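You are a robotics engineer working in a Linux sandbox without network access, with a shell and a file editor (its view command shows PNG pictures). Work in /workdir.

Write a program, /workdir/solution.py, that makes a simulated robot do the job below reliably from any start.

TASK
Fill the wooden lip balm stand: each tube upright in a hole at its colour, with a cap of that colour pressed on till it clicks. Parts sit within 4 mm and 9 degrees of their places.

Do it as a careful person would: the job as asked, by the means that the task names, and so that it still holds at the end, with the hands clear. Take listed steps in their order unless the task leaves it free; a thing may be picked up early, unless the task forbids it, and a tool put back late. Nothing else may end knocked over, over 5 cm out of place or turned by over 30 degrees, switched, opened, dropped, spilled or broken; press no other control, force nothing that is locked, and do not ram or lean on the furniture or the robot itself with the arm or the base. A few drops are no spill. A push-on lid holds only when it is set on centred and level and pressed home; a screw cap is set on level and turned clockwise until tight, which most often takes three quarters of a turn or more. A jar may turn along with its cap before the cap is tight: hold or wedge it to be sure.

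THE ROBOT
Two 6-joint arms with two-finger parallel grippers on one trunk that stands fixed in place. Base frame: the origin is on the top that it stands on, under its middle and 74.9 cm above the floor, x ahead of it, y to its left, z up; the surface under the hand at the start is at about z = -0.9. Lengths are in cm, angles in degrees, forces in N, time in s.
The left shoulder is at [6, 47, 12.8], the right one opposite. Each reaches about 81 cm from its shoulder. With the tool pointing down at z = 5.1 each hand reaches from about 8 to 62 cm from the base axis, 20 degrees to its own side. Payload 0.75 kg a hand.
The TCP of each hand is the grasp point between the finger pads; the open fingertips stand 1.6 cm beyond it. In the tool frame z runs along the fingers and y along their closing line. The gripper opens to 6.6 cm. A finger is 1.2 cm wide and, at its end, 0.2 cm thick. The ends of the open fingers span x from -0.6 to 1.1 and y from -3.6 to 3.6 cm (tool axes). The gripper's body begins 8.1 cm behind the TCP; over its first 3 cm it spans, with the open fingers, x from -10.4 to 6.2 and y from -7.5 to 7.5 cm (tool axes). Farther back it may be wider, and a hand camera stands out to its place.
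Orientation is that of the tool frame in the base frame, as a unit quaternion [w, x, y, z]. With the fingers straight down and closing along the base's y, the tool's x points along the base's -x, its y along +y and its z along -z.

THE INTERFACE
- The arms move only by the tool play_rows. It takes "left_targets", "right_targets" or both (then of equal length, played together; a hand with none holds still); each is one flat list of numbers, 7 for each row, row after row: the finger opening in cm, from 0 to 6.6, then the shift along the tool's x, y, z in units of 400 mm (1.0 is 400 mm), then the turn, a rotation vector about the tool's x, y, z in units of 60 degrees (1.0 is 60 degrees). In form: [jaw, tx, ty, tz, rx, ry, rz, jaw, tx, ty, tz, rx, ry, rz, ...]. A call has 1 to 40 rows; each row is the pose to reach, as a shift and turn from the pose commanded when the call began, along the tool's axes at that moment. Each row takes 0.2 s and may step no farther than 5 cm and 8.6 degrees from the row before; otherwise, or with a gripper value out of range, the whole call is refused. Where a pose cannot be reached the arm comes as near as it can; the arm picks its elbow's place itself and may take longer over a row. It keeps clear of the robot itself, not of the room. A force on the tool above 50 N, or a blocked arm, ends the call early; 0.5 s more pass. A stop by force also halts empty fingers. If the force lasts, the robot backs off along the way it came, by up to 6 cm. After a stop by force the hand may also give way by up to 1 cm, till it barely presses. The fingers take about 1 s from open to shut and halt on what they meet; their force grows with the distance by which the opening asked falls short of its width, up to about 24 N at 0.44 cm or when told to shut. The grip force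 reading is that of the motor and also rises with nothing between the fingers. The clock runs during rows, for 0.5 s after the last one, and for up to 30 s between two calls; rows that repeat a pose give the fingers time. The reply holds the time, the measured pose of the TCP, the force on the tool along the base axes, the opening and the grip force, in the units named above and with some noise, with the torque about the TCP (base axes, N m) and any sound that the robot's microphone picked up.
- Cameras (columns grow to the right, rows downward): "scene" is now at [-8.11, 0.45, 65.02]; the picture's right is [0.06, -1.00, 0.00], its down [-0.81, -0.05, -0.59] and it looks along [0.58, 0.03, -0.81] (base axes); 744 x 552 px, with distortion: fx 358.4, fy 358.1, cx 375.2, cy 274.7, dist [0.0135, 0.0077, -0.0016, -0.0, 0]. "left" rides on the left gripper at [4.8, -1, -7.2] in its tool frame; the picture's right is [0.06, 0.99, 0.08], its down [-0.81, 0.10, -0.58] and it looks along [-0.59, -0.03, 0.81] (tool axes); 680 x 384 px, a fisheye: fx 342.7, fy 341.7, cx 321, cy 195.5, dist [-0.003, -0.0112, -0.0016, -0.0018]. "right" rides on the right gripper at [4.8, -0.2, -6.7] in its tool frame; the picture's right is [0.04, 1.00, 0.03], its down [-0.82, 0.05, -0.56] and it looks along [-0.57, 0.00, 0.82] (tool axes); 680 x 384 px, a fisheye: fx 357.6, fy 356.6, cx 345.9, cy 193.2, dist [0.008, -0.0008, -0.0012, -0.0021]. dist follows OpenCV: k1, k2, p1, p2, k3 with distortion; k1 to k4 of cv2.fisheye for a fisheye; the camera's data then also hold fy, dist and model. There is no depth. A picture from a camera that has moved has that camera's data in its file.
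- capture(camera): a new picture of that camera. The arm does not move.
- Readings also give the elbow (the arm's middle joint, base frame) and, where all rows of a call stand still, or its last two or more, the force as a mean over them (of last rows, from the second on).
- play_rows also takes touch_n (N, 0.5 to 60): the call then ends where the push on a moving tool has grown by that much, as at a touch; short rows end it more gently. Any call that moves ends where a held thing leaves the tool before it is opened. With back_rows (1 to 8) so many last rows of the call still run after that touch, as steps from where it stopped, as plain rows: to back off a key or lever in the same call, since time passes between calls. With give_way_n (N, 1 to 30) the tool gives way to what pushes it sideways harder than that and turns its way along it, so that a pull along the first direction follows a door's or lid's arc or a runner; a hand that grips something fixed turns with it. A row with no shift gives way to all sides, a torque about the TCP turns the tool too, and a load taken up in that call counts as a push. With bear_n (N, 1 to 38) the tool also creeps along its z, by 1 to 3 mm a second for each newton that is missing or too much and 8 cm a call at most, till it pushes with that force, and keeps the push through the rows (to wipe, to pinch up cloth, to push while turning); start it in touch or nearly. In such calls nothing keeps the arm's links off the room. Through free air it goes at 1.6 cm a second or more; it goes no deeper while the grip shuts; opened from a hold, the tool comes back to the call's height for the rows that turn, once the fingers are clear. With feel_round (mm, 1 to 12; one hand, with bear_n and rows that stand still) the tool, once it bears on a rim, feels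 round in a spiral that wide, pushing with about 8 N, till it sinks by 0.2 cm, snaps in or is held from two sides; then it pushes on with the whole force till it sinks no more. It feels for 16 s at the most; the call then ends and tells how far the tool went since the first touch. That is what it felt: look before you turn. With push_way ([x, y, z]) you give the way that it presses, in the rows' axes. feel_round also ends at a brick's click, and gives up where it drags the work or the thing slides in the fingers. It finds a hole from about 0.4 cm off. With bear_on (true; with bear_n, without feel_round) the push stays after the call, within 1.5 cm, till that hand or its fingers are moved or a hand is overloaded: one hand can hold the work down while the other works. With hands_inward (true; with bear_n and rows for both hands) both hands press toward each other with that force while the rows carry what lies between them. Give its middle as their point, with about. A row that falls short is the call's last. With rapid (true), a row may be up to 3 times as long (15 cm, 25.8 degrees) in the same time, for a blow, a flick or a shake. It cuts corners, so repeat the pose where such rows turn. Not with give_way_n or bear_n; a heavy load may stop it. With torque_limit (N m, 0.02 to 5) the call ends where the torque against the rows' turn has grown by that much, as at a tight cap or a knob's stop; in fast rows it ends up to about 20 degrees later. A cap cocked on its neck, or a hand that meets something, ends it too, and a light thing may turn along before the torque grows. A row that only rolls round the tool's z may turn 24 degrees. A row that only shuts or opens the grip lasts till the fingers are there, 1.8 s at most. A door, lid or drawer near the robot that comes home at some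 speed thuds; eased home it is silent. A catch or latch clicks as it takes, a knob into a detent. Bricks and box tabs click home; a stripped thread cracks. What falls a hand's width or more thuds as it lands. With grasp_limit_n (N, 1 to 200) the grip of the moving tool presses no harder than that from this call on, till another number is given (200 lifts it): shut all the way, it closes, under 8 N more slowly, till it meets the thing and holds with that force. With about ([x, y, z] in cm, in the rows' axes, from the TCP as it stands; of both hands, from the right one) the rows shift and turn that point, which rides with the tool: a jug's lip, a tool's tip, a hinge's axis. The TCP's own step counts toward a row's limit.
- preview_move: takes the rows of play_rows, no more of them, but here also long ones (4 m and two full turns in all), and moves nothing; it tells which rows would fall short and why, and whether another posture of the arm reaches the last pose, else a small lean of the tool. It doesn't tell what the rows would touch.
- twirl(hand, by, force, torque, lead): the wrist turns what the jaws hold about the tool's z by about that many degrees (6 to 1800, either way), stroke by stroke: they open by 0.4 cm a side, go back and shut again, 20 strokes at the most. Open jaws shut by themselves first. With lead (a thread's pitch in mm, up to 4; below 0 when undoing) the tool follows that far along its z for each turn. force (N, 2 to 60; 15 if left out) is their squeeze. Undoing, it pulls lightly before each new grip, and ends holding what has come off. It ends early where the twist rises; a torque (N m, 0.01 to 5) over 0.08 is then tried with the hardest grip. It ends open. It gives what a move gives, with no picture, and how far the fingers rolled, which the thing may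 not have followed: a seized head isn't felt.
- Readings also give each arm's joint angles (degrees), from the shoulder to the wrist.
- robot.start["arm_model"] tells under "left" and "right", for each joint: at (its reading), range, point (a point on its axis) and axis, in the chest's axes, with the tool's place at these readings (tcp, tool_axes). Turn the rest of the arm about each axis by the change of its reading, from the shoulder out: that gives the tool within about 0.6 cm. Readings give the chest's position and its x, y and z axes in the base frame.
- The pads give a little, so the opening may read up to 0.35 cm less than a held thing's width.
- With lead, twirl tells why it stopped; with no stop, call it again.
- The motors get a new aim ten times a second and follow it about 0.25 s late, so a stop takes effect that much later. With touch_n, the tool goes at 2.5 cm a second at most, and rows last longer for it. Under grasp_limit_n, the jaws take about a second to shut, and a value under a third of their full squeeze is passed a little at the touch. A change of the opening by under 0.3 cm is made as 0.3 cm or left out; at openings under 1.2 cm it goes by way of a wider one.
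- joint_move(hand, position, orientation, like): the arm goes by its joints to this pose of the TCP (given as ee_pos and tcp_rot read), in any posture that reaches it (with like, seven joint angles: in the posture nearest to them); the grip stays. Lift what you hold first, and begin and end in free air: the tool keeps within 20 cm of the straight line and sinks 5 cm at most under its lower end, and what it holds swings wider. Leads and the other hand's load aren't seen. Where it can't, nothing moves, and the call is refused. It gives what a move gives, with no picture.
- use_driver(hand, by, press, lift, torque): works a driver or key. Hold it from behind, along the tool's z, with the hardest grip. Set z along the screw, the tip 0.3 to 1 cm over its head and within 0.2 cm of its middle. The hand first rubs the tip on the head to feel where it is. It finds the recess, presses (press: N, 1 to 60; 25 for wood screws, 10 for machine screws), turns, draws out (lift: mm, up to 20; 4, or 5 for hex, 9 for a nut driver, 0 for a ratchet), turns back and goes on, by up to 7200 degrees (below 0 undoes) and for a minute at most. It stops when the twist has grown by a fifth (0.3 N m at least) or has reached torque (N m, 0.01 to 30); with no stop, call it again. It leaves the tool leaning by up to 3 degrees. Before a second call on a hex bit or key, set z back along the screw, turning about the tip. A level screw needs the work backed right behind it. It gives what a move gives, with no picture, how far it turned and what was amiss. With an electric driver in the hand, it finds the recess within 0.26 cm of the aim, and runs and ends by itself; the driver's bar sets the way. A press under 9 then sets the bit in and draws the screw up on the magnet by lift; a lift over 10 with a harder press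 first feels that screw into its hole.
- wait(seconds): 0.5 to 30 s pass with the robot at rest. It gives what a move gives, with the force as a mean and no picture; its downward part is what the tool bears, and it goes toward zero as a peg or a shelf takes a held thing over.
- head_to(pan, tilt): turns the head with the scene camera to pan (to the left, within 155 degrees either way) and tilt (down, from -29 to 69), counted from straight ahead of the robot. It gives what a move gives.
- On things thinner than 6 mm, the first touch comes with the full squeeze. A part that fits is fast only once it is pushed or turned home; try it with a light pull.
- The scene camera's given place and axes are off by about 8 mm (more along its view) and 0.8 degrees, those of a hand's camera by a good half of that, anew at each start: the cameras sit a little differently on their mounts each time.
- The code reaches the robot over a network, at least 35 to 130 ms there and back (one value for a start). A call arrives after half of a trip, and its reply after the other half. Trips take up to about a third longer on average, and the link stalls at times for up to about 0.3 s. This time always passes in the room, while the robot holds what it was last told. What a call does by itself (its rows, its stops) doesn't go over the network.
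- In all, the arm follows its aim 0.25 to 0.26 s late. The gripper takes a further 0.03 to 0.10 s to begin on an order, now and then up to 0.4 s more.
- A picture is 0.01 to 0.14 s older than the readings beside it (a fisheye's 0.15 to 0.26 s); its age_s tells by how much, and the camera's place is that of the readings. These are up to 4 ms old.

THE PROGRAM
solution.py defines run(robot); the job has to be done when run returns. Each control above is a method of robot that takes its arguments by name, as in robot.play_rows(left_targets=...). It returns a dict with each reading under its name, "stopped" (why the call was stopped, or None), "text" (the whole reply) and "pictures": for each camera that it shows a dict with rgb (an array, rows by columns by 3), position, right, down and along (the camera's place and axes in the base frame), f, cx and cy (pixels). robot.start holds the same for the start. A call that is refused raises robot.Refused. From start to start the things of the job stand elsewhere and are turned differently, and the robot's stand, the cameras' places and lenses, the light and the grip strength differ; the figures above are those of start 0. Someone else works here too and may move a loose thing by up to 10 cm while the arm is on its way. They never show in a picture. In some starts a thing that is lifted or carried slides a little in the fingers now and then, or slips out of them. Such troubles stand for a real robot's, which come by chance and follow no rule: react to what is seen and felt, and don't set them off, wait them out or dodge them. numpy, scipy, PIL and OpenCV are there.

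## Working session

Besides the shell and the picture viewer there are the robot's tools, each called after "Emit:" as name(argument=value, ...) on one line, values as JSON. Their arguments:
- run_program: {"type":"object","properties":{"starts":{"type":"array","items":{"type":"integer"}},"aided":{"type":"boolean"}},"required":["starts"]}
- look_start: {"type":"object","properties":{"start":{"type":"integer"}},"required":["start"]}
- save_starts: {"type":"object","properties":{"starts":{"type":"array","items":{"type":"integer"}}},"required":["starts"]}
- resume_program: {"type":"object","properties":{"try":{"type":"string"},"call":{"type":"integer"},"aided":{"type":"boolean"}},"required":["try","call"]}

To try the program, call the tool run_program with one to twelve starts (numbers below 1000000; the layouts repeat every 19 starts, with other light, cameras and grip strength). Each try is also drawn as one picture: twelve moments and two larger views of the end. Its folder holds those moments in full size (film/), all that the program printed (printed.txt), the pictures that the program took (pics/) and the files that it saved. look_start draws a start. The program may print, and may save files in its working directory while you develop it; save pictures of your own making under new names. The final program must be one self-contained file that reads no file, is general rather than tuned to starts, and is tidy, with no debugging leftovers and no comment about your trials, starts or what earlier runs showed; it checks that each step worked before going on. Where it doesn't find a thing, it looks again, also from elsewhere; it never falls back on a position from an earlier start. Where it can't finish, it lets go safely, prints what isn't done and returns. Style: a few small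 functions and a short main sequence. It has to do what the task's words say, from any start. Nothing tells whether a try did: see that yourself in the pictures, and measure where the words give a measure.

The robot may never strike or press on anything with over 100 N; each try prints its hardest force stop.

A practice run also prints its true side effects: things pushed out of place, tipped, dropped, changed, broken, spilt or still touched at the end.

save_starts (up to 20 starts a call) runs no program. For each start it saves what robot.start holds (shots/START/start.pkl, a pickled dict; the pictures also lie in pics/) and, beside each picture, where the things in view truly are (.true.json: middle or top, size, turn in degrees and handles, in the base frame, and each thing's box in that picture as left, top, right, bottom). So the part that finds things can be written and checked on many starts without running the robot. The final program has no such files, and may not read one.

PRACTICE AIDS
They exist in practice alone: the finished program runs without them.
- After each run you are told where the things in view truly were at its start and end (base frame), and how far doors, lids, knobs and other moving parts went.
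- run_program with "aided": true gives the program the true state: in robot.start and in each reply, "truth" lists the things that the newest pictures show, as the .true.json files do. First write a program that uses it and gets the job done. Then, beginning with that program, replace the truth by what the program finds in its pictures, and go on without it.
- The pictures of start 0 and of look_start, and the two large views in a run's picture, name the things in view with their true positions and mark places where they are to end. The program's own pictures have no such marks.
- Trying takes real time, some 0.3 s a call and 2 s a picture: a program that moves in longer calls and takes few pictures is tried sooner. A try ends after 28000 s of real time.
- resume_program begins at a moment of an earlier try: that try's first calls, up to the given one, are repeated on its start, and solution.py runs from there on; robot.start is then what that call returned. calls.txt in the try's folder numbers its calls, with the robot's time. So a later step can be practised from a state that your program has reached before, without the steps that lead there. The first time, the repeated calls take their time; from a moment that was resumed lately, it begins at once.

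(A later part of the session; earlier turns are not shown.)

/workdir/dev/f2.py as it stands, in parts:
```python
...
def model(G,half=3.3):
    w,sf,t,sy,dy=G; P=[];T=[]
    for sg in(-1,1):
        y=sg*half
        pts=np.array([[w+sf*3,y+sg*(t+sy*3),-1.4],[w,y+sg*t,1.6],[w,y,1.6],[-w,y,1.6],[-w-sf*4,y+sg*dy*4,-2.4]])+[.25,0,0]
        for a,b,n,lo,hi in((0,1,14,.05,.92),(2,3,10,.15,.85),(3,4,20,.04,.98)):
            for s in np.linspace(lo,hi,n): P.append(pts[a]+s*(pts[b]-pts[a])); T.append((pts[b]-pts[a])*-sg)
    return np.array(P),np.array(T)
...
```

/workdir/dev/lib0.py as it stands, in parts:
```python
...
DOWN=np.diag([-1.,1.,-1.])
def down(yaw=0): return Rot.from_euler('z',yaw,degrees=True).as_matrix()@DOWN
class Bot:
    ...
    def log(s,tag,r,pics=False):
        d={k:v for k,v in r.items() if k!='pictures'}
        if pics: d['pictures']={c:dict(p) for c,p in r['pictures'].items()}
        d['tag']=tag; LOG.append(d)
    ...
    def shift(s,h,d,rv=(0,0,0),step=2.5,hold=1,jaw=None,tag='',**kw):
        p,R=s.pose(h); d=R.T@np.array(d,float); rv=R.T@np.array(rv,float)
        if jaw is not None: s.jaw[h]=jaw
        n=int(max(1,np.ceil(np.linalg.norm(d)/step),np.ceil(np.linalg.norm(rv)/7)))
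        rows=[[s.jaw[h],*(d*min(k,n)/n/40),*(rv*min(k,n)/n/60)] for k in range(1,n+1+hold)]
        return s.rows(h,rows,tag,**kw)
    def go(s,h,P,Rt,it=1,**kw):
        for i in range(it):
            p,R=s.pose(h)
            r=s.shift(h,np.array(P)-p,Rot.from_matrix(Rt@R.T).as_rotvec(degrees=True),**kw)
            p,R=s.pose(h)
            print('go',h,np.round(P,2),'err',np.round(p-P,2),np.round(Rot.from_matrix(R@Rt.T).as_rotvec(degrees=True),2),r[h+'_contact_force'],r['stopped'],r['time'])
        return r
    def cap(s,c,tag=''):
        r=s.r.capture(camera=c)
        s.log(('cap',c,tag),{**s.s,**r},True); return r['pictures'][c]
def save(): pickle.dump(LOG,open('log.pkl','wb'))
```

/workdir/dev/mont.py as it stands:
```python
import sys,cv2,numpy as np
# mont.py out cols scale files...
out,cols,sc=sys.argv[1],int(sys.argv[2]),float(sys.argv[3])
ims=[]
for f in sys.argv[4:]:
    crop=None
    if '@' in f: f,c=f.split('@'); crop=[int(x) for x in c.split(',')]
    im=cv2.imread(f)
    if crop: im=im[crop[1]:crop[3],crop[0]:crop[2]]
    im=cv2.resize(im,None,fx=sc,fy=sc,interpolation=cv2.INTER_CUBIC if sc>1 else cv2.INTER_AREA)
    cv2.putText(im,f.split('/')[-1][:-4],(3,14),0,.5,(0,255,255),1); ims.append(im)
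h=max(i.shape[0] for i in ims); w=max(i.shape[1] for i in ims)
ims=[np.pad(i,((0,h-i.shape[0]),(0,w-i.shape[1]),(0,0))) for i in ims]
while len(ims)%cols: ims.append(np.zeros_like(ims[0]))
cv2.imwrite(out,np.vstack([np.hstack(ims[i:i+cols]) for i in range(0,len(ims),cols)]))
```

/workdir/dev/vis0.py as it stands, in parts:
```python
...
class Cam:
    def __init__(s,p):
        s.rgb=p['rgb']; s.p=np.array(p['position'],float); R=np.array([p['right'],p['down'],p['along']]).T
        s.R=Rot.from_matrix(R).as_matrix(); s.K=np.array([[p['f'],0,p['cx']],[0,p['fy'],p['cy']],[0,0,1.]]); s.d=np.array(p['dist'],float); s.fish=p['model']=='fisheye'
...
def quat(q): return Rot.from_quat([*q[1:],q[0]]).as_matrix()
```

```bash
cd /workdir; cat > dev/e3.py <<'EOF'
def tilt(yaw,th): return Rot.from_euler('z',yaw,degrees=True).as_matrix()@Rot.from_euler('y',-th,degrees=True).as_matrix()@DOWN
def run(robot):
    b=Bot(robot); b.log('start',robot.start,True); rng=np.random.default_rng(0)
    try:
        b.go('right',[28,-20,25],tilt(80,55),2)
        b.go('left',[30,8,18],down(),2); b.cap('right')
        b.go('left',[26,8,22],down(-90),2); b.cap('scene'); b.cap('right')
        b.go('right',[25,-30,25],down(),1)
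        b.go('left',[36.7,-6.5,10],tilt(-60,30),2,jaw=1.5); b.cap('left'); b.cap('scene')
        b.go('left',[32.1,-7,10],tilt(-83,30),2); b.cap('left')
        b.go('left',[30.5,6.5,10],tilt(-83,20),2); b.cap('left')
        b.go('left',[27.5,21.8,13],tilt(0,30),2,jaw=3); b.cap('left')
        b.go('left',[27.5,28,20],tilt(0,30),1)
        b.go('right',[27.8,-20.5,6],tilt(50,30),2,jaw=3); b.cap('right')
        b.go('right',[33,0,12],tilt(60,30),2)
        for k in range(40):
            d=rng.normal(size=6)*[.2,.2,.2,.4,.4,.4]
            b.shift('right',d[:3],d[3:],hold=3,tag='id'); b.shift('right',-d[:3],-d[3:],hold=3,tag='id')
    finally: save()
EOF
cat dev/lib0.py dev/e3.py > solution.py
```

```text
(no output)
```

Emit:
run_program(starts=[0], aided=true)

```text
start 0: the program ran to its end; ended at 151 s after 109 calls; force stops 0; side effects: none; picture: runs/004_start0/film.png
truly, at the start (base frame, cm): rose balm tube middle [28.1, 17.1, 3.5], turned 14.0 degrees; rose balm tube middle [32.7, 27.3, 3.5], turned 150.0 degrees; violet balm tube middle [27.5, 21.8, 3.5], turned 28.0 degrees; violet balm tube middle [26.9, 26.6, 3.5], turned 140.0 degrees; lime balm tube middle [33.8, 17.8, 3.5], turned 111.0 degrees; lime balm tube middle [33.2, 22.5, 3.5], turned -63.0 degrees; mango balm tube middle [26.3, 31.4, 3.5], turned -19.0 degrees; mango balm tube middle [32.1, 32.1, 3.5], turned 175.0 degrees; balm cap middle [42.5, -11.2, 0.9], turned 94.0 degrees; balm cap middle [27.8, -20.5, 0.9], turned -136.0 degrees; balm cap middle [39.8, -24.9, 0.9], turned 77.0 degrees; balm cap middle [39.2, -18.3, 0.9], turned -162.0 degrees; balm cap middle [37.9, -33.8, 0.9], turned 51.0 degrees; balm cap middle [41.0, -29.2, 0.9], turned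 141.0 degrees; balm cap middle [34.4, -25.7, 0.9], turned -36.0 degrees; balm cap middle [26.0, -11.7, 0.9], turned -66.0 degrees
truly, at the end (base frame, cm): rose balm tube middle [28.1, 17.1, 3.5], turned 14.0 degrees; rose balm tube middle [32.7, 27.3, 3.5], turned 150.0 degrees; violet balm tube middle [27.5, 21.8, 3.5], turned 28.0 degrees; violet balm tube middle [26.9, 26.6, 3.5], turned 140.0 degrees; lime balm tube middle [33.8, 17.8, 3.5], turned 111.0 degrees; lime balm tube middle [33.2, 22.5, 3.5], turned -63.0 degrees; mango balm tube middle [26.3, 31.4, 3.5], turned -19.0 degrees; mango balm tube middle [32.1, 32.1, 3.5], turned 175.0 degrees; balm cap middle [42.5, -11.2, 0.9], turned 94.0 degrees; balm cap middle [27.8, -20.5, 0.9], turned -136.0 degrees; balm cap middle [39.8, -24.9, 0.9], turned 77.0 degrees; balm cap middle [39.2, -18.3, 0.9], turned -162.0 degrees; balm cap middle [37.9, -33.8, 0.9], turned 51.0 degrees; balm cap middle [41.0, -29.2, 0.9], turned 141.0 degrees; balm cap middle [34.4, -25.7, 0.9], turned -36.0 degrees; balm cap middle [26.0, -11.7, 0.9], turned -66.0 degrees
go right [ 28 -20  25] err [-0.01  0.02  0.05] [0.16 0.33 0.21] [1.1, 1.2, 1.0] None 3.6
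go right [ 28 -20  25] err [ 0.07 -0.06  0.06] [ 0.06 -0.35  0.13] [1.8, 0.7, 0.1] None 4.6
go left [30  8 18] err [0.17 0.3  0.12] [ 0.11 -0.23  0.  ] [-1.4, 2.9, -0.9] None 6.2
go left [30  8 18] err [0.19 0.01 0.01] [-0.11 -0.23  0.11] [-1.5, 3.2, -0.9] None 7.2
go left [26  8 22] err [-0.03 -0.2  -1.06] [0.97 0.65 0.65] [0.8, 0.4, -0.8] None 10.7
go left [26  8 22] err [-0.06 -0.04 -0.01] [ 0.24 -0.08 -0.16] [0.2, 0.4, -0.6] None 11.7
go right [ 25 -30  25] err [-0.39 -0.14 -0.18] [ 0.11 -0.11  0.34] [-1.5, -1.8, -1.2] None 15.5
go left [36.7 -6.5 10. ] err [-0.76 -0.46  1.32] [-0.8  -0.13 -1.19] [-2.2, 3.8, -0.7] None 18.1
go left [36.7 -6.5 10. ] err [ 0.23 -0.21  0.45] [-0.67 -0.54  0.04] [-0.3, 0.9, 1.7] None 19.1
go left [32.1 -7.  10. ] err [ 0.59  0.12 -1.44] [1.08 0.69 0.97] [1.5, -2.8, -0.9] None 20.9
go left [32.1 -7.  10. ] err [ 0.11  0.16 -0.04] [ 0.17 -0.01  0.14] [1.9, -3.3, 0.2] None 21.9
go left [30.5  6.5 10. ] err [-0.4  -0.38  0.3 ] [-0.71 -0.24 -0.63] [1.5, -3.0, -0.3] None 24.0
go left [30.5  6.5 10. ] err [-0.05  0.07  0.23] [-0.16  0.11 -0.27] [-0.2, -0.8, 0.1] None 25.0
go left [27.5 21.8 13. ] err [0.26 0.14 0.17] [-0.51 -0.38  0.58] [1.3, -0.8, -0.3] None 28.3
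go left [27.5 21.8 13. ] err [0.01 0.16 0.11] [-0.2  -0.13  0.3 ] [0.5, -0.9, -0.9] None 29.3
go left [27.5 28.  20. ] err [-0.36 -0.09 -0.49] [ 0.37  0.45 -0.49] [-0.1, 1.2, -1.5] None 31.1
go right [ 27.8 -20.5   6. ] err [0.6  0.16 0.6 ] [ 0.38 -0.28 -1.11] [0.3, 0.1, 1.1] None 33.7
go right [ 27.8 -20.5   6. ] err [ 0.08 -0.04 -0.04] [ 0.06  0.12 -0.13] [1.0, 0.1, 1.6] None 34.7
go right [33  0 12] err [-0.5  -0.31 -0.8 ] [-1.08  0.43  0.34] [-1.8, -3.0, -0.9] None 37.4
go right [33  0 12] err [-0.27  0.06 -0.22] [-0.25 -0.05  0.36] [-1.0, -2.8, -0.9] None 38.4
```

```bash
cd /workdir/runs/004_start0/pics; python /workdir/dev/mont.py /workdir/v/a.png 2 1 $(ls *.png | grep -v ^000 | sed 's/scene.png/scene.png@30,20,710,404/')
```

```text
(no output)
```

View /workdir/v/a.png

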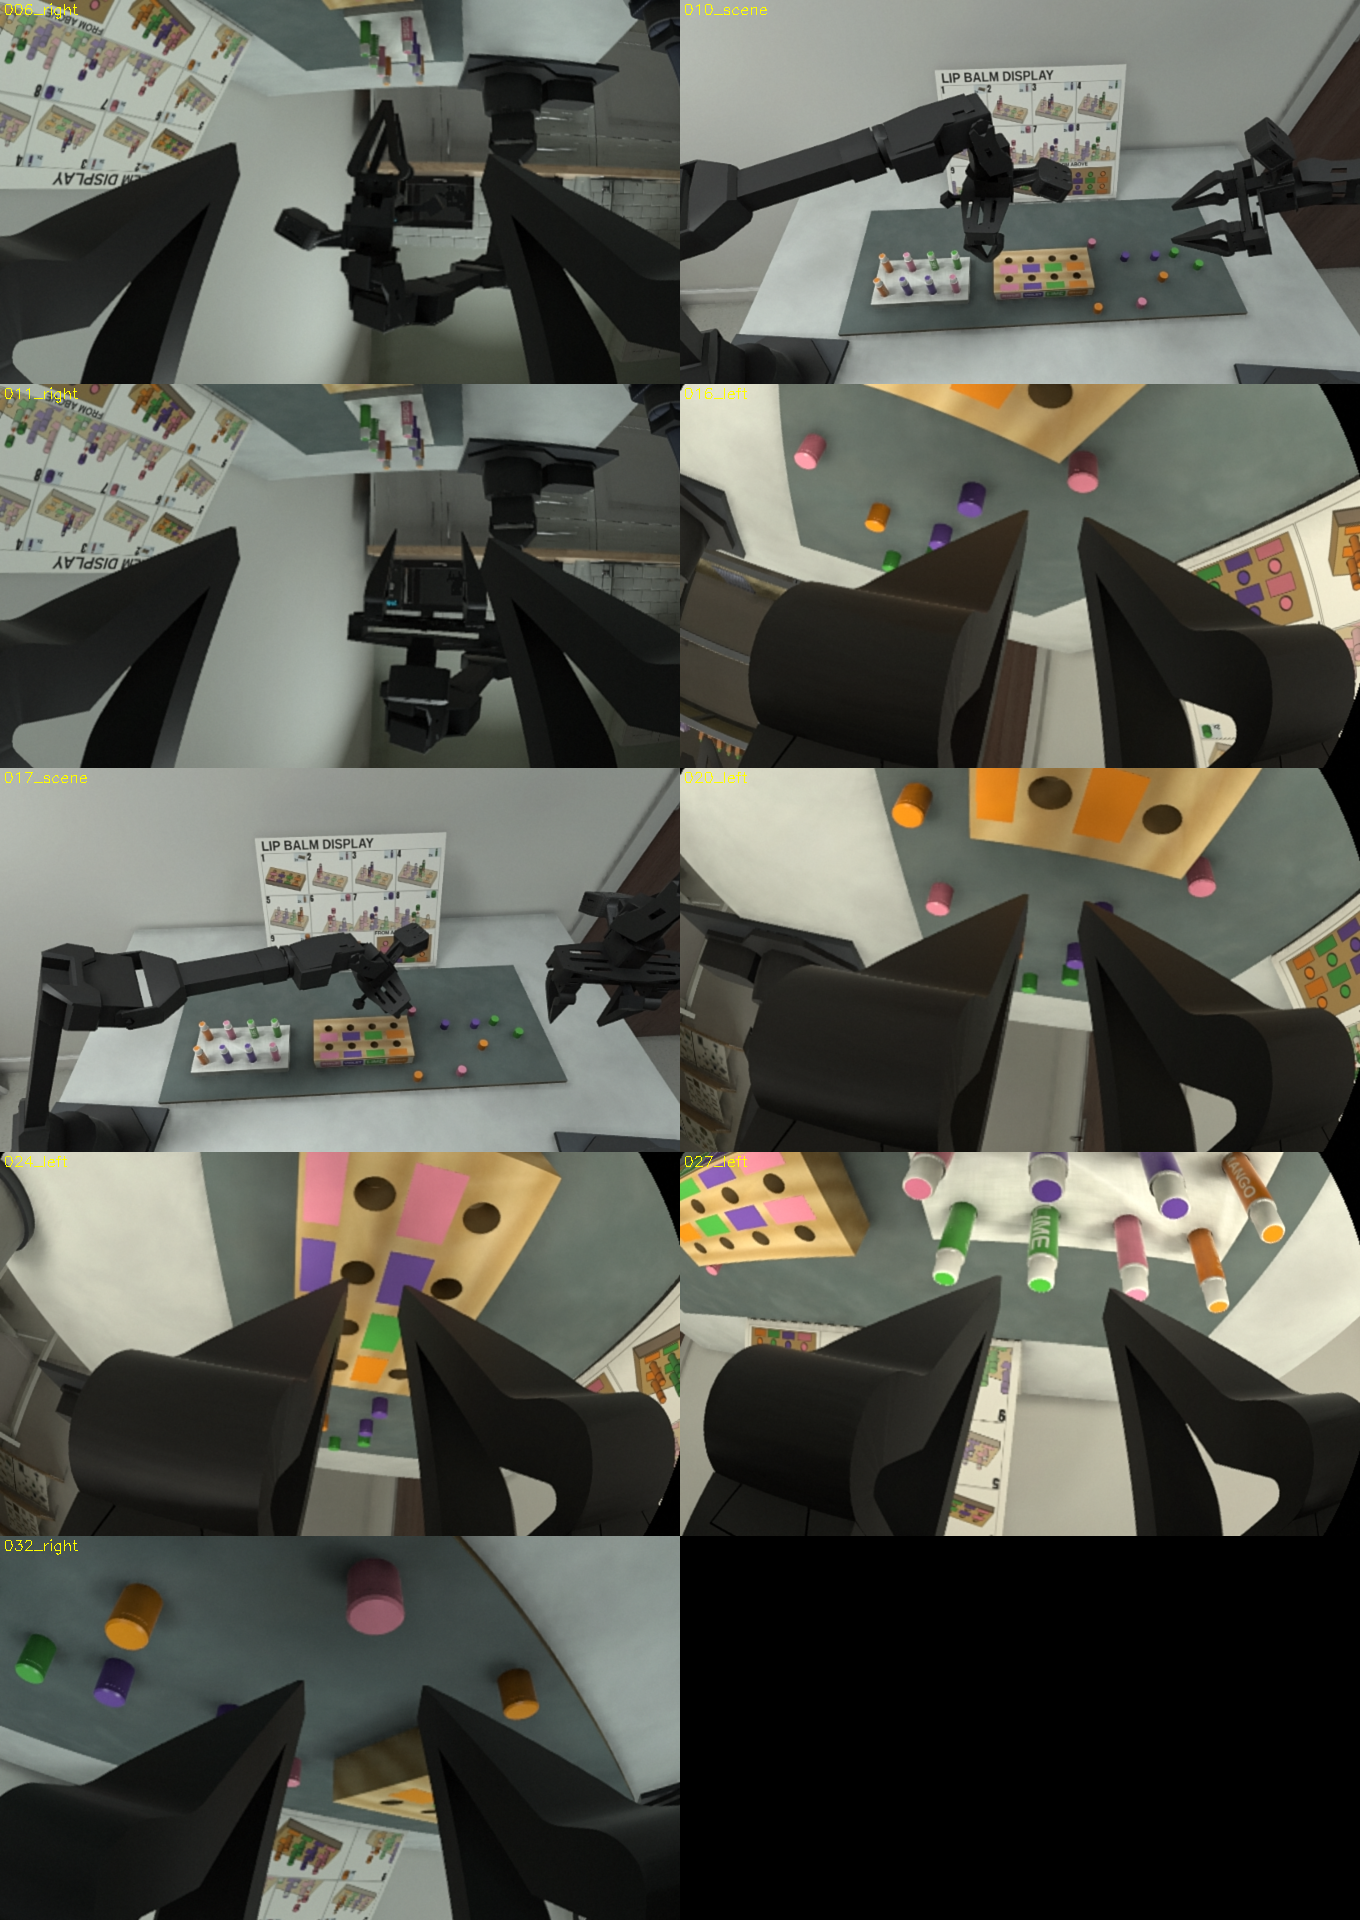

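```bash
cd /workdir; cat > dev/k1.py <<'EOF'
from vis0 import *
L=pickle.load(open('runs/004_start0/log.pkl','rb')); h='right'; m=L[0]['arm_model'][h]
def jac(q):
    R=np.eye(3); t=np.zeros(3); A=[]
    for j in (0,1,3,4,5,6):
        ax=R@m['axis'][j]; pt=R@m['point'][j]+t; A.append((ax,pt))
        Q=Rot.from_rotvec(ax*(q[j]-m['at'][j]),degrees=True).as_matrix(); R=Q@R; t=Q@(t-pt)+pt
    tcp=R@m['tcp']+t
    return np.array([np.r_[np.cross(ax,tcp-pt)*np.pi/180,ax] for ax,pt in A]).T
i0=[i for i,e in enumerate(L) if e['tag'][0]=='id'][0]
p,R=np.array(L[i0-1][h+'_ee_pos']),quat(L[i0-1][h+'_tcp_rot']); D=[];T=[];F=[]
for e in L[i0:]:
    r=e['tag'][2][-1]; p=p+R@r[1:4]*40; R=R@Rot.from_rotvec(r[4:]*60,degrees=True).as_matrix()
    d=np.r_[p-e[h+'_ee_pos'],Rot.from_matrix(R@quat(e[h+'_tcp_rot']).T).as_rotvec(degrees=True)]
    J=jac(e[h+'_joint angles']); D.append(np.linalg.solve(J,d))
    Jm=J.copy(); Jm[:3]*=180/np.pi/100; F.append(np.r_[e[h+'_contact_force'],e[h+'_wrist_torque']]); T.append(Jm.T@F[-1])
D=np.array(D);T=np.array(T); print(e[h+'_joint angles'])
for j in range(6):
    k,c=np.polyfit(np.radians(D[:,j]),T[:,j],1); print(j,'K',round(k,1),'corr',np.corrcoef(D[:,j],T[:,j])[0,1].round(2),'dq',np.percentile(D[:,j],[2,98]),'tau',np.percentile(T[:,j],[2,98]))
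EOF
python dev/k1.py
```

```text
[60.8, 20.7, 0.0, 88.9, -0.5, 41.2, 0.6]
0 K -45.3 corr -0.56 dq [-0.32  0.39] tau [-0.52  0.52]
1 K 14.2 corr 0.23 dq [-1.17  0.19] tau [-0.52  0.92]
2 K -78.4 corr -0.84 dq [-0.1   1.31] tau [-1.03  1.18]
3 K 3.3 corr 0.18 dq [-0.52  0.34] tau [-0.13  0.16]
4 K 15.4 corr 0.17 dq [-0.57  0.36] tau [-0.65  0.64]
5 K -1.9 corr -0.4 dq [-0.64  0.7 ] tau [-0.06  0.06]
```

```bash
cd /workdir; cat >> dev/k1.py <<'EOF'
for d,t in list(zip(D,T))[:16]+list(zip(D,T))[-8:]: print(d,t)
dD=np.diff(D,axis=0);dT=np.diff(T,axis=0)
for j in range(6): print(j,np.polyfit(np.radians(dD[:,j]),dT[:,j],1)[0].round(1),np.corrcoef(dD[:,j],dT[:,j])[0,1].round(2))
EOF
python dev/k1.py | tail -30
```

```text
[-0.02 -0.19  0.18 -0.24 -0.08 -0.07] [0.39 0.29 0.92 0.11 0.51 0.02]
[-0.01 -0.02  0.14 -0.14 -0.06  0.07] [0.13 0.1  0.49 0.04 0.31 0.01]
[ 0.    0.21  0.09 -0.49 -0.05  0.25] [-0.13  0.26  1.04 -0.03  0.58 -0.  ]
[ 0.04 -0.6   1.23  0.01 -0.55  0.13] [-0.22 -0.31 -0.78  0.01 -0.4   0.04]
[ 0.35 -0.78  0.94 -0.22 -0.09  0.36] [-0.01  0.1  -0.8  -0.04 -0.52 -0.03]
[-0.3  -0.56  0.18  0.58 -0.19 -0.76] [0.22 0.47 0.33 0.06 0.07 0.01]
[-0.25 -0.41  0.23  0.33 -0.43 -0.57] [0.36 0.6  0.93 0.09 0.46 0.  ]
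[-0.26 -0.56  0.24 -0.02 -0.15 -0.2 ] [0.2  0.44 0.74 0.09 0.31 0.03]
[-0.21 -0.1  -0.03 -0.21  0.2  -0.16] [0.48 0.37 1.05 0.18 0.55 0.04]
[-0.14 -0.6   0.67 -0.13 -0.11 -0.06] [0.35 0.06 0.09 0.09 0.04 0.03]
[-0.05 -0.86  1.19  0.18 -0.27 -0.24] [-0.2  -0.13 -0.4  -0.02 -0.2   0.02]
[-0.15 -0.57  0.61 -0.1   0.16 -0.09] [ 0.49 -0.14 -0.12  0.11 -0.06  0.01]
[-0.08 -1.17  1.12 -0.1  -0.08 -0.18] [ 0.34  0.   -0.96  0.07 -0.62  0.01]
[-0.12 -0.54  0.24 -0.16 -0.06  0.34] [-0.24  0.39  0.5  -0.09  0.25 -0.06]
[-0.14  0.06  0.06 -0.46  0.17  0.24] [ 0.31 -0.3   0.66  0.06  0.52  0.01]
[ 0.4  -0.57  1.09 -0.45 -0.06  0.55] [-0.3  -0.34 -0.83 -0.09 -0.41 -0.03]
[-0.18 -1.17  1.04  0.14 -0.1  -0.15] [ 0.32  0.02 -1.09  0.03 -0.68 -0.04]
[-0.03 -0.59  0.06 -0.23  0.21  0.03] [-0.21  0.22  0.13  0.02  0.06  0.08]
[-0.01 -0.54  0.25 -0.06  0.27 -0.12] [ 0.11 -0.33 -0.46  0.02 -0.16 -0.01]
[-0.06 -0.63  0.2  -0.2   0.11 -0.01] [-0.14  1.06  1.   -0.02  0.33  0.01]
[-0.2  -0.58  0.07 -0.1   0.27 -0.08] [0.5  0.68 0.72 0.14 0.26 0.01]
[-0.04 -0.63  0.17 -0.21 -0.08  0.53] [ 0.31  0.32  0.38  0.06  0.18 -0.03]
[ 0.29 -1.02  1.    0.29 -0.15 -0.13] [ 0.04  0.09 -0.92  0.03 -0.59  0.02]
[-0.3  -0.63  0.24  0.13 -0.14 -0.34] [0.09 0.25 0.62 0.03 0.3  0.01]
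0 -50.1 -0.56
1 15.5 0.25
2 -83.4 -0.87
3 4.0 0.23
4 19.6 0.22
5 -1.7 -0.34
```

```bash
cd /workdir
mkdir -p src; cat > src/a_geometry.py <<'EOF'
"""Fill the lip balm stand: the left hand sets the tubes, the right hand presses the caps on.

Lengths are in cm and angles in degrees. Poses are 4 x 4 matrices in the base frame.
"""
from collections import namedtuple

import cv2
import numpy as np
from scipy.optimize import least_squares
from scipy.spatial.transform import Rotation

UP = np.array([0.0, 0.0, 1.0])

# Hues as directions in the plane of log(red / green) and log(blue / green).
HUES = {"rose": 22, "violet": 70, "lime": -133, "mango": -60}

# The kit's proportions. Its actual size is measured on the stand.
PITCH, STAND_HEIGHT, HOLE_RADIUS = 4.57, 3.19, 0.816
LABEL_HALF_WIDTH, LABEL_SPANS = 1.807, ((-5.02, -3.49), (-1.0, 1.11))
HOLES = np.array([[(row - 0.5) * PITCH, (1.5 - column) * PITCH, 0] for column in range(4) for row in range(2)])

# The middle of the fingertips in the tool frame.
TIP = np.array([0.25, 0.0, 1.6])


# ---------------------------------------------------------------- geometry

def unit(v):
    return v / (np.linalg.norm(v, axis=-1, keepdims=True) + 1e-12)


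def turn(vector):
    return Rotation.from_rotvec(vector, degrees=True).as_matrix()


def frame(axes, origin):
    pose = np.eye(4)
    pose[:3, :3], pose[:3, 3] = axes, origin
    return pose


def apply(pose, points):
    return np.asarray(points) @ pose[:3, :3].T + pose[:3, 3]


def local(pose, points):
    return (np.asarray(points) - pose[:3, 3]) @ pose[:3, :3]


def nudge(pose, step):
    """The pose shifted by step[:3] and turned about its origin by step[3:]."""
    return frame(turn(step[3:]) @ pose[:3, :3], pose[:3, 3] + step[:3])


def gap(start, goal):
    """The step that nudges start onto goal."""
    spin = Rotation.from_matrix(goal[:3, :3] @ start[:3, :3].T).as_rotvec(degrees=True)
    return np.r_[goal[:3, 3] - start[:3, 3], spin]


def shifted(pose, shift):
    return frame(pose[:3, :3], pose[:3, 3] + shift)


def tool_axes(heading, lean):
    """Fingers that point down, leaning toward the heading, and close on a level line."""
    return turn(heading * UP) @ turn([0, 180 - lean, 0])


def heading_of(v):
    return np.degrees(np.arctan2(v[1], v[0]))


def wrap(angle):
    return (angle + 180) % 360 - 180


EOF
cat > src/b_view.py <<'EOF'
# ---------------------------------------------------------------- pictures

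# Points on a thing's edges, each edge's direction, and what lies inside and outside of it.
# Seen from the camera, an edge runs anticlockwise round its inside.
Outline = namedtuple("Outline", "points along inside outside")


def edge(points, along, inside, outside):
    count = len(points)
    return Outline(points, np.broadcast_to(along, (count, 3)), np.full(count, inside), np.full(count, outside))


def line(start, end, count, inside, outside):
    start, end = np.asarray(start, float), np.asarray(end, float)
    shares = np.linspace(0, 1, count + 2)[1:-1, None]
    return edge(start + shares * (end - start), unit(end - start), inside, outside)


def arc(centre, axis, first, radius, angles, inside, outside):
    angles = np.radians(angles)[:, None]
    spokes = np.cos(angles) * first + np.sin(angles) * np.cross(axis, first)
    return edge(centre + radius * spokes, np.cross(axis, spokes), inside, outside)


def join(outlines):
    return Outline(*map(np.concatenate, zip(*outlines)))


def placed(pose, outline):
    return outline._replace(points=apply(pose, outline.points), along=outline.along @ pose[:3, :3].T)


def white_of(rgb):
    """The colour that white has in a camera: that of its bright, nearly grey pixels."""
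    pixels = cv2.blur(rgb.astype(np.float32), (3, 3)).reshape(-1, 3) + 4
    tint = np.linalg.norm(np.log(pixels[:, ::2] / pixels[:, 1:2]), axis=1)
    grey = pixels[(tint < 0.27) & (pixels.max(1) < 255)]
    white = np.median(grey[grey.mean(1) > np.percentile(grey.mean(1), 80)], axis=0)
    return white / white.mean()


class View:
    """A picture with its lens, its camera's pose and its colours."""

    def __init__(self, picture, white):
        self.rgb = picture["rgb"].astype(np.float32)
        axes = np.column_stack([picture["right"], picture["down"], picture["along"]])
        self.pose = frame(Rotation.from_matrix(axes).as_matrix(), picture["position"])
        self.lens = np.array([[picture["f"], 0, picture["cx"]], [0, picture["fy"], picture["cy"]], [0, 0, 1]])
        self.dist, self.fisheye = np.array(picture["dist"], float), picture["model"] == "fisheye"
        smooth = (cv2.GaussianBlur(self.rgb, (0, 0), 0.8) + 4) / white
        red, blue = np.log(smooth[..., 0] / smooth[..., 1]), np.log(smooth[..., 2] / smooth[..., 1])
        hue, chroma, value = np.degrees(np.arctan2(blue, red)), np.hypot(red, blue), smooth.max(2)
        lit, light = value > 45, np.log(value)
        self.masks = {name: lit & (chroma > 0.24) & (abs(wrap(hue - at)) < 24) for name, at in HUES.items()}
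        self.masks.update(wood=lit & (chroma > 0.13) & (abs(hue - HUES["mango"]) < 30), lit=lit,
                          white=(value > 70) & (chroma < 0.3), hole=abs(hue - HUES["mango"]) < 45, finger=value < 80)
        self.strengths = {name: chroma * np.cos(np.radians(hue - at)) for name, at in HUES.items()}
        self.strengths.update(white=light - 1.5 * chroma, hole=-0.4 * light, finger=-0.6 * light)

    def project(self, points, pose=None):
        seen = local(self.pose if pose is None else pose, points)
        off_axis = np.hypot(seen[..., 0], seen[..., 1]) + 1e-9
        if self.fisheye:
            angle = np.minimum(np.arctan2(off_axis, seen[..., 2]), 1.3)
            bent = angle * np.polyval([*self.dist[::-1], 1], angle ** 2)
            return seen[..., :2] * (bent / off_axis)[..., None] * self.lens.diagonal()[:2] + self.lens[:2, 2]
        pixels = cv2.projectPoints(seen.reshape(-1, 3), np.zeros(3), np.zeros(3), self.lens, self.dist)[0]
        return pixels.reshape(*seen.shape[:-1], 2)

    def on_plane(self, pixels, height):
        """Where the pixels' rays meet a level plane; rays that miss it end far away."""
        undistort = cv2.fisheye.undistortPoints if self.fisheye else cv2.undistortPoints
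        flat = undistort(np.array(pixels, float).reshape(-1, 1, 2), self.lens, self.dist)[:, 0]
        rays = np.column_stack([flat, np.ones(len(flat))]) @ self.pose[:3, :3].T
        return self.pose[:3, 3] + rays * (height - self.pose[2, 3]) / np.minimum(rays[:, 2:], -1e-3)

    @staticmethod
    def sample(image, pixels):
        pixels = np.asarray(pixels, np.float32)
        grid = pixels if pixels.ndim == 3 else pixels[None]
        values = cv2.remap(np.asarray(image, np.float32), grid, None, cv2.INTER_LINEAR)
        return values if pixels.ndim == 3 else values[0]

    def share(self, name, points):
        """The share of the points at which a colour shows."""
        return self.sample(self.masks[name], self.project(points)).mean()

    def find_edges(self, outline, pose, reach):
        """The picture's edges within reach pixels of an outline: places, normals and which were found."""
        pixels = self.project(outline.points, pose)
        along = self.project(outline.points + 0.01 * outline.along, pose) - pixels
        normals = unit(along[:, ::-1] * [-1, 1])
        steps = np.arange(-reach - 3, reach + 3.1, 0.5)
        probes = pixels[:, None] + steps[:, None] * normals[:, None]
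        score = np.ones((len(pixels), len(steps) - 12))
        for name in set(outline.inside):
            own = outline.inside == name
            strength, mask = self.sample(self.strengths[name], probes[own]), self.sample(self.masks[name], probes[own])
            score[own] *= (strength[:, 3:-9] - strength[:, 9:-3]) * mask[:, 1:-11]
        for name in set(outline.outside):
            own = outline.outside == name
            score[own] *= self.sample(self.masks[name], probes[own])[:, 11:-1]
        best = (score * (1 - 0.5 * (steps[6:-6] / reach) ** 2)).argmax(1)
        each = np.arange(len(pixels))
        found = (score[each, best] > 0.12) & (best > 0) & (best < score.shape[1] - 1)
        colours = self.sample(self.rgb, probes)[each[:, None], best[:, None] + np.arange(1, 12)]
        rise = np.einsum("nkc,nc->nk", np.diff(colours, axis=1), colours[:, -1] - colours[:, 0]).clip(1e-3) ** 2
        offset = steps[best + 6] + rise @ (np.arange(10) - 4.5) / 2 / rise.sum(1)
        return pixels + offset[:, None] * normals, normals, found

    def fit(self, model, prior, covariance, reaches, start=None):
        """Lay model(values) = (outline, camera pose) onto the picture's edges, narrowing the search."""
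        weight = np.linalg.cholesky(np.linalg.inv(covariance)).T
        values = np.array(prior if start is None else start, float)
        for reach in reaches:
            targets, normals, found = self.find_edges(*model(values), reach)

            def misses(trial):
                outline, pose = model(trial)
                return ((self.project(outline.points, pose) - targets) * normals).sum(1)

            slopes = np.column_stack([(misses(values + d) - misses(values - d)) / 2e-4 for d in 1e-4 * np.eye(len(values))])
            miss, step = misses(values), np.zeros(len(values))
            for scale in np.geomspace(reach, reach / 6, 8):
                trust = found / (1 + ((miss + slopes @ step) / scale) ** 2) ** 2 / (1 + reach / 5) ** 2
                information = (slopes.T * trust) @ slopes + weight.T @ weight
                step = -np.linalg.solve(information, (slopes.T * trust) @ miss + weight.T @ weight @ (values - prior))
            values = values + step
        return Fit(values, np.linalg.inv(information), found & (abs(misses(values)) < 1.2))


Fit = namedtuple("Fit", "values covariance matched")


def spread(*deviations):
    return np.diag(np.square(np.hstack(deviations)))


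def finger_outline(opening):
    """The edges of the wide open fingers' ends in the tool frame."""
    edges = []
    for side in (-1, 1):
        corners = np.array([[1.25, 1.07, -3], [0.5, 0.16, 0], [0.5, 0, 0], [-0.5, 0, 0], [-1.5, 0.185, -4]])
        corners = (corners + [0, opening / 2, 0]) * [1, side, 1] + TIP
        for first, count in ((0, 14), (2, 8), (3, 20)):
            edges.append(line(*corners[first:first + 2][::side], count, "finger", "lit"))
    return join(edges)


EOF
cat > src/c_stand.py <<'EOF'
# ---------------------------------------------------------------- the stand

def stand_pose(place):
    """The pose, with its scale, of a stand at place = (x, y, height of its top, turn, size)."""
    return frame(turn(place[3] * UP) * place[4], place[:3])


def label_corners(hole):
    (near, far), middle = LABEL_SPANS[hole % 2], HOLES[hole, 1]
    return np.array([[x, middle + side * LABEL_HALF_WIDTH, 0] for x, side in ((near, -1), (far, -1), (far, 1), (near, 1))])


def stand_outline(colours):
    edges = []
    for hole, colour in enumerate(colours):
        corners = label_corners(hole)
        edges += [line(corners[k - 1], corners[k], 5 if k % 2 else 9, colour, "wood") for k in range(4)]
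        edges.append(arc(HOLES[hole], UP, [1, 0, 0], HOLE_RADIUS, np.arange(0, 360, 20), "hole", "wood"))
    return join(edges)


def search_stand(view, height):
    """The rough place of the stand in a picture, by its pattern of wood, labels and holes."""
    def grid(xs, ys):
        return np.dstack([*np.meshgrid(xs, ys, indexing="ij"), np.zeros((len(xs), len(ys)))])

    area, patch = grid(np.arange(8, 56, 0.25), np.arange(-32, 32, 0.25)), grid(*[np.arange(-12, 12.1, 0.25)] * 2)
    labels = view.masks["rose"] | view.masks["violet"] | view.masks["lime"]
    plan = view.sample(np.dstack([view.masks["wood"], labels]), view.project(area + height * UP))
    trials = []
    for heading in range(-45, 46, 3):
        x, y = np.moveaxis(patch @ turn(heading * UP), 2, 0)[:2]
        body = (abs(x + 0.2) < 5) & (abs(y) < 10.2)
        label = (abs(y) < 2 * PITCH) & (abs(y % PITCH - PITCH / 2) < LABEL_HALF_WIDTH)
        label &= np.any([(near < x) & (x < far) for near, far in LABEL_SPANS], axis=0)
        rim = (abs(x + 0.2) < 6.5) & (abs(y) < 13) & (x > -5) & ~body
        pattern = np.dstack([(body & ~label) * 1.0 - rim, 3.0 * label - body - rim]).astype(np.float32)
        score = cv2.matchTemplate(plan, pattern, cv2.TM_CCORR)
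        corner = area[np.unravel_index(score.argmax(), score.shape)]
        trials.append((score.max(), corner[0] + 12, corner[1] + 12, height, heading, 1))
    return np.array(max(trials)[1:])


def read_labels(view, place):
    """The colour of each hole."""
    inner = np.array([0.5 * label_corners(hole) + 0.5 * label_corners(hole).mean(0) for hole in range(8)])
    pixels = view.project(apply(stand_pose(place), inner))
    votes = [view.sample(view.masks[name] * view.strengths[name], pixels).mean(1) for name in HUES]
    return [list(HUES)[best] for best in np.argmax(votes, axis=0)]


EOF
cat > dev/core.py <<'EOF'
import glob,pickle,json,sys,time
for f in sorted(glob.glob('/workdir/src/*.py')): exec(compile(open(f).read(),f,'exec'))
np.set_printoptions(precision=2,suppress=True,linewidth=220)
def draw(view,outline,pose,matched=None,sc=2,im=None):
    if im is None: im=cv2.resize(view.rgb.astype(np.uint8),None,fx=sc,fy=sc,interpolation=cv2.INTER_CUBIC)[...,::-1].copy()
    for i,q in enumerate(view.project(outline.points,pose)):
        if abs(q).max()<5000: cv2.circle(im,tuple(np.round((q+.5)*sc-.5).astype(int).tolist()),1,(255,255,0) if matched is None or matched[i] else (0,0,255),-1)
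    return im
def tile(ims,cols,out='/workdir/v/a.png'):
    h=max(i.shape[0] for i in ims); w=max(i.shape[1] for i in ims)
    ims=[np.pad(i,((0,h-i.shape[0]),(0,w-i.shape[1]),(0,0))) for i in ims]; ims+=[ims[0]*0]*(-len(ims)%cols)
    cv2.imwrite(out,np.vstack([np.hstack(ims[i:i+cols]) for i in range(0,len(ims),cols)]))
def readpose(s,h):
    q=s[h+'_tcp_rot']; return frame(Rotation.from_quat([*q[1:],q[0]]).as_matrix(),s[h+'_ee_pos'])
EOF
cat > dev/t1.py <<'EOF'
exec(open('/workdir/dev/core.py').read())
for i in range(8):
    s=pickle.load(open(f'shots/{i}/start.pkl','rb')); p=s['pictures']['scene']; v=View(p,white_of(p['rgb'])); t=time.time()
    pl=search_stand(v,3.5); cols=read_labels(v,pl); O=stand_outline(cols)
    f=v.fit(lambda x:(placed(stand_pose(x),O),v.pose),pl,spread(1,1,.01,3,.04),(5,3,2))
    tr=json.load(open(f'shots/{i}/pics/000_scene.true.json'))['things']; T=np.array([x['centre'] for x in tr if 'tube' in x['name']]); k=np.sqrt(((T-T.mean(0))**2).sum(1).mean())/6.08
    print(i,pl,[c[0] for c in cols],f.values,f.matched.sum(),round(time.time()-t,2),'k',k.round(3),'top',tr[0]['foot_top_z'][1]-3.46*k,'tray',local(stand_pose(f.values),T.mean(0)))
    for h in('left','right'):
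        p=s['pictures'][h]; v=View(p,white_of(p['rgb'])); m=np.linalg.inv(readpose(s,h))@v.pose; F=finger_outline(6.6)
        f=v.fit(lambda x:(F,nudge(m,x)),np.zeros(6),spread(.4,.3,.5,.35,.35,.35),(40,25,12,6,3,3)); print('   ',h,f.values,f.matched.sum(),len(f.matched))
EOF
python dev/t1.py
```

```text
0 [33.25 -0.75  3.5   6.    1.  ] ['r', 'r', 'v', 'v', 'l', 'l', 'm', 'm'] [33.18 -0.62  3.5   6.66  1.  ] 290 0.16 k 1.004 top 3.2266948141361 tray [-0.17 25.4   0.  ]
    left [-0.25  0.02  0.09  0.   -0.12  0.09] 84 84
    right [-0.09 -0.24  0.31 -0.   -0.03  0.27] 84 84
1 [32.5 -5.   3.5 -3.   1. ] ['r', 'r', 'v', 'v', 'l', 'l', 'm', 'm'] [32.53 -4.9   3.5  -2.67  1.02] 289 0.15 k 0.998 top 3.346066992706861 tray [-0.69 25.5   0.1 ]
    left [ 0.14  0.06 -0.17 -0.2  -0.1   0.15] 84 84
    right [-0.02 -0.08  0.48  0.01 -0.07  0.16] 84 84
2 [31.25 -5.25  3.5   6.    1.  ] ['m', 'm', 'l', 'l', 'r', 'r', 'v', 'v'] [31.01 -5.16  3.5   6.98  0.99] 284 0.17 k 0.965 top 3.4615382366199614 tray [-0.42 25.18  0.2 ]
    left [-0.86 -0.29  1.19  0.03 -0.2   0.07] 84 84
    right [ 0.08  0.07  0.16 -0.39 -0.02  0.28] 84 84
3 [31.75  2.5   3.5   0.    1.  ] ['r', 'r', 'v', 'v', 'l', 'l', 'm', 'm'] [31.67  2.48  3.5  -1.53  1.01] 285 0.16 k 1.007 top 3.6147471398590283 tray [-0.79 26.52  0.4 ]
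    left [-0.79  0.08  1.04  0.14 -0.2  -0.1 ] 84 84
    right [-0.8  -0.1   0.44 -0.09 -0.2   0.08] 84 84
4 [30.5  -4.25  3.5   0.    1.  ] ['m', 'm', 'v', 'v', 'r', 'r', 'l', 'l'] [30.48 -4.15  3.5   0.74  1.02] 278 0.14 k 1.019 top 3.373410428135521 tray [-0.45 26.1   0.1 ]
    left [ 0.05  0.18  0.51 -0.12  0.02 -0.02] 84 84
    right [ 0.08  0.3   0.07 -0.02  0.1  -0.16] 84 84
5 [31.25  0.5   3.5  -3.    1.  ] ['r', 'r', 'v', 'v', 'l', 'l', 'm', 'm'] [31.14  0.31  3.5  -4.59  1.02] 314 0.16 k 1.029 top 3.9389981496020243 tray [ 0.47 26.17  0.72]
    left [ 0.19  0.11 -0.47  0.11  0.12 -0.14] 84 84
    right [ 0.1  -0.29 -0.58  0.06 -0.05  0.15] 84 84
6 [27.5  -2.75  3.5   3.    1.  ] ['m', 'm', 'r', 'r', 'v', 'v', 'l', 'l'] [27.4  -2.67  3.5   3.43  1.08] 306 0.16 k 1.042 top 4.095560348014187 tray [-0.95 28.62  0.97]
    left [-0.29  0.47  0.05 -0.22 -0.02 -0.12] 84 84
    right [ 0.06 -0.3  -0.01  0.03 -0.04  0.12] 83 84
7 [34.25 -3.25  3.5   3.    1.  ] ['m', 'm', 'l', 'l', 'r', 'r', 'v', 'v'] [34.12 -3.19  3.5   3.05  1.07] 275 0.15 k 1.04 top 3.602094271884198 tray [-1.71 27.75  0.43]
    left [ 0.46  0.49 -0.48 -0.13  0.14 -0.1 ] 84 84
    right [ 0.1  -0.01  0.19 -0.22  0.12  0.19] 84 84
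```

```bash
cd /workdir; cat > dev/e4.py <<'EOF'
def tilt(yaw,th): return tool_axes(yaw,th)
def run(robot):
    b=Bot(robot); b.log('start',robot.start,True)
    p=robot.start['pictures']['scene']; pl=search_stand(View(p,white_of(p['rgb'])),3.5); c=np.r_[pl[:2],0]
    try:
        b.go('right',[25,-28,22],down())
        for h,s in(('left',1),('right',-1)):
            for d,yaw,th in (([-8,3,20],0,0),([-8,22,18],-20,10),([-3,30,13],-70,25),([3,22,12],-85,15),([-6,18,10],-50,30),([-3,14,16],-80,10),([0,9,11],-85,25),([-6,6,12],-45,20),([-3,3,10],-60,35),([1,1,10],-90,15),([-7,0,12],-20,20),([3,8,10],-105,30)):
                b.go(h,c+np.array(d)*[1,s,1],tilt(yaw*s,th),hold=3); b.cap(h)
            b.go(h,c+[-5,15*s,20],tilt(-60*s,10))
            b.go(h,[25,28*s,22],down())
    finally: save()
EOF
cat src/*.py dev/lib0.py dev/e4.py | sed "s/^            print('go'.*//" > solution.py
```

```text
(no output)
```

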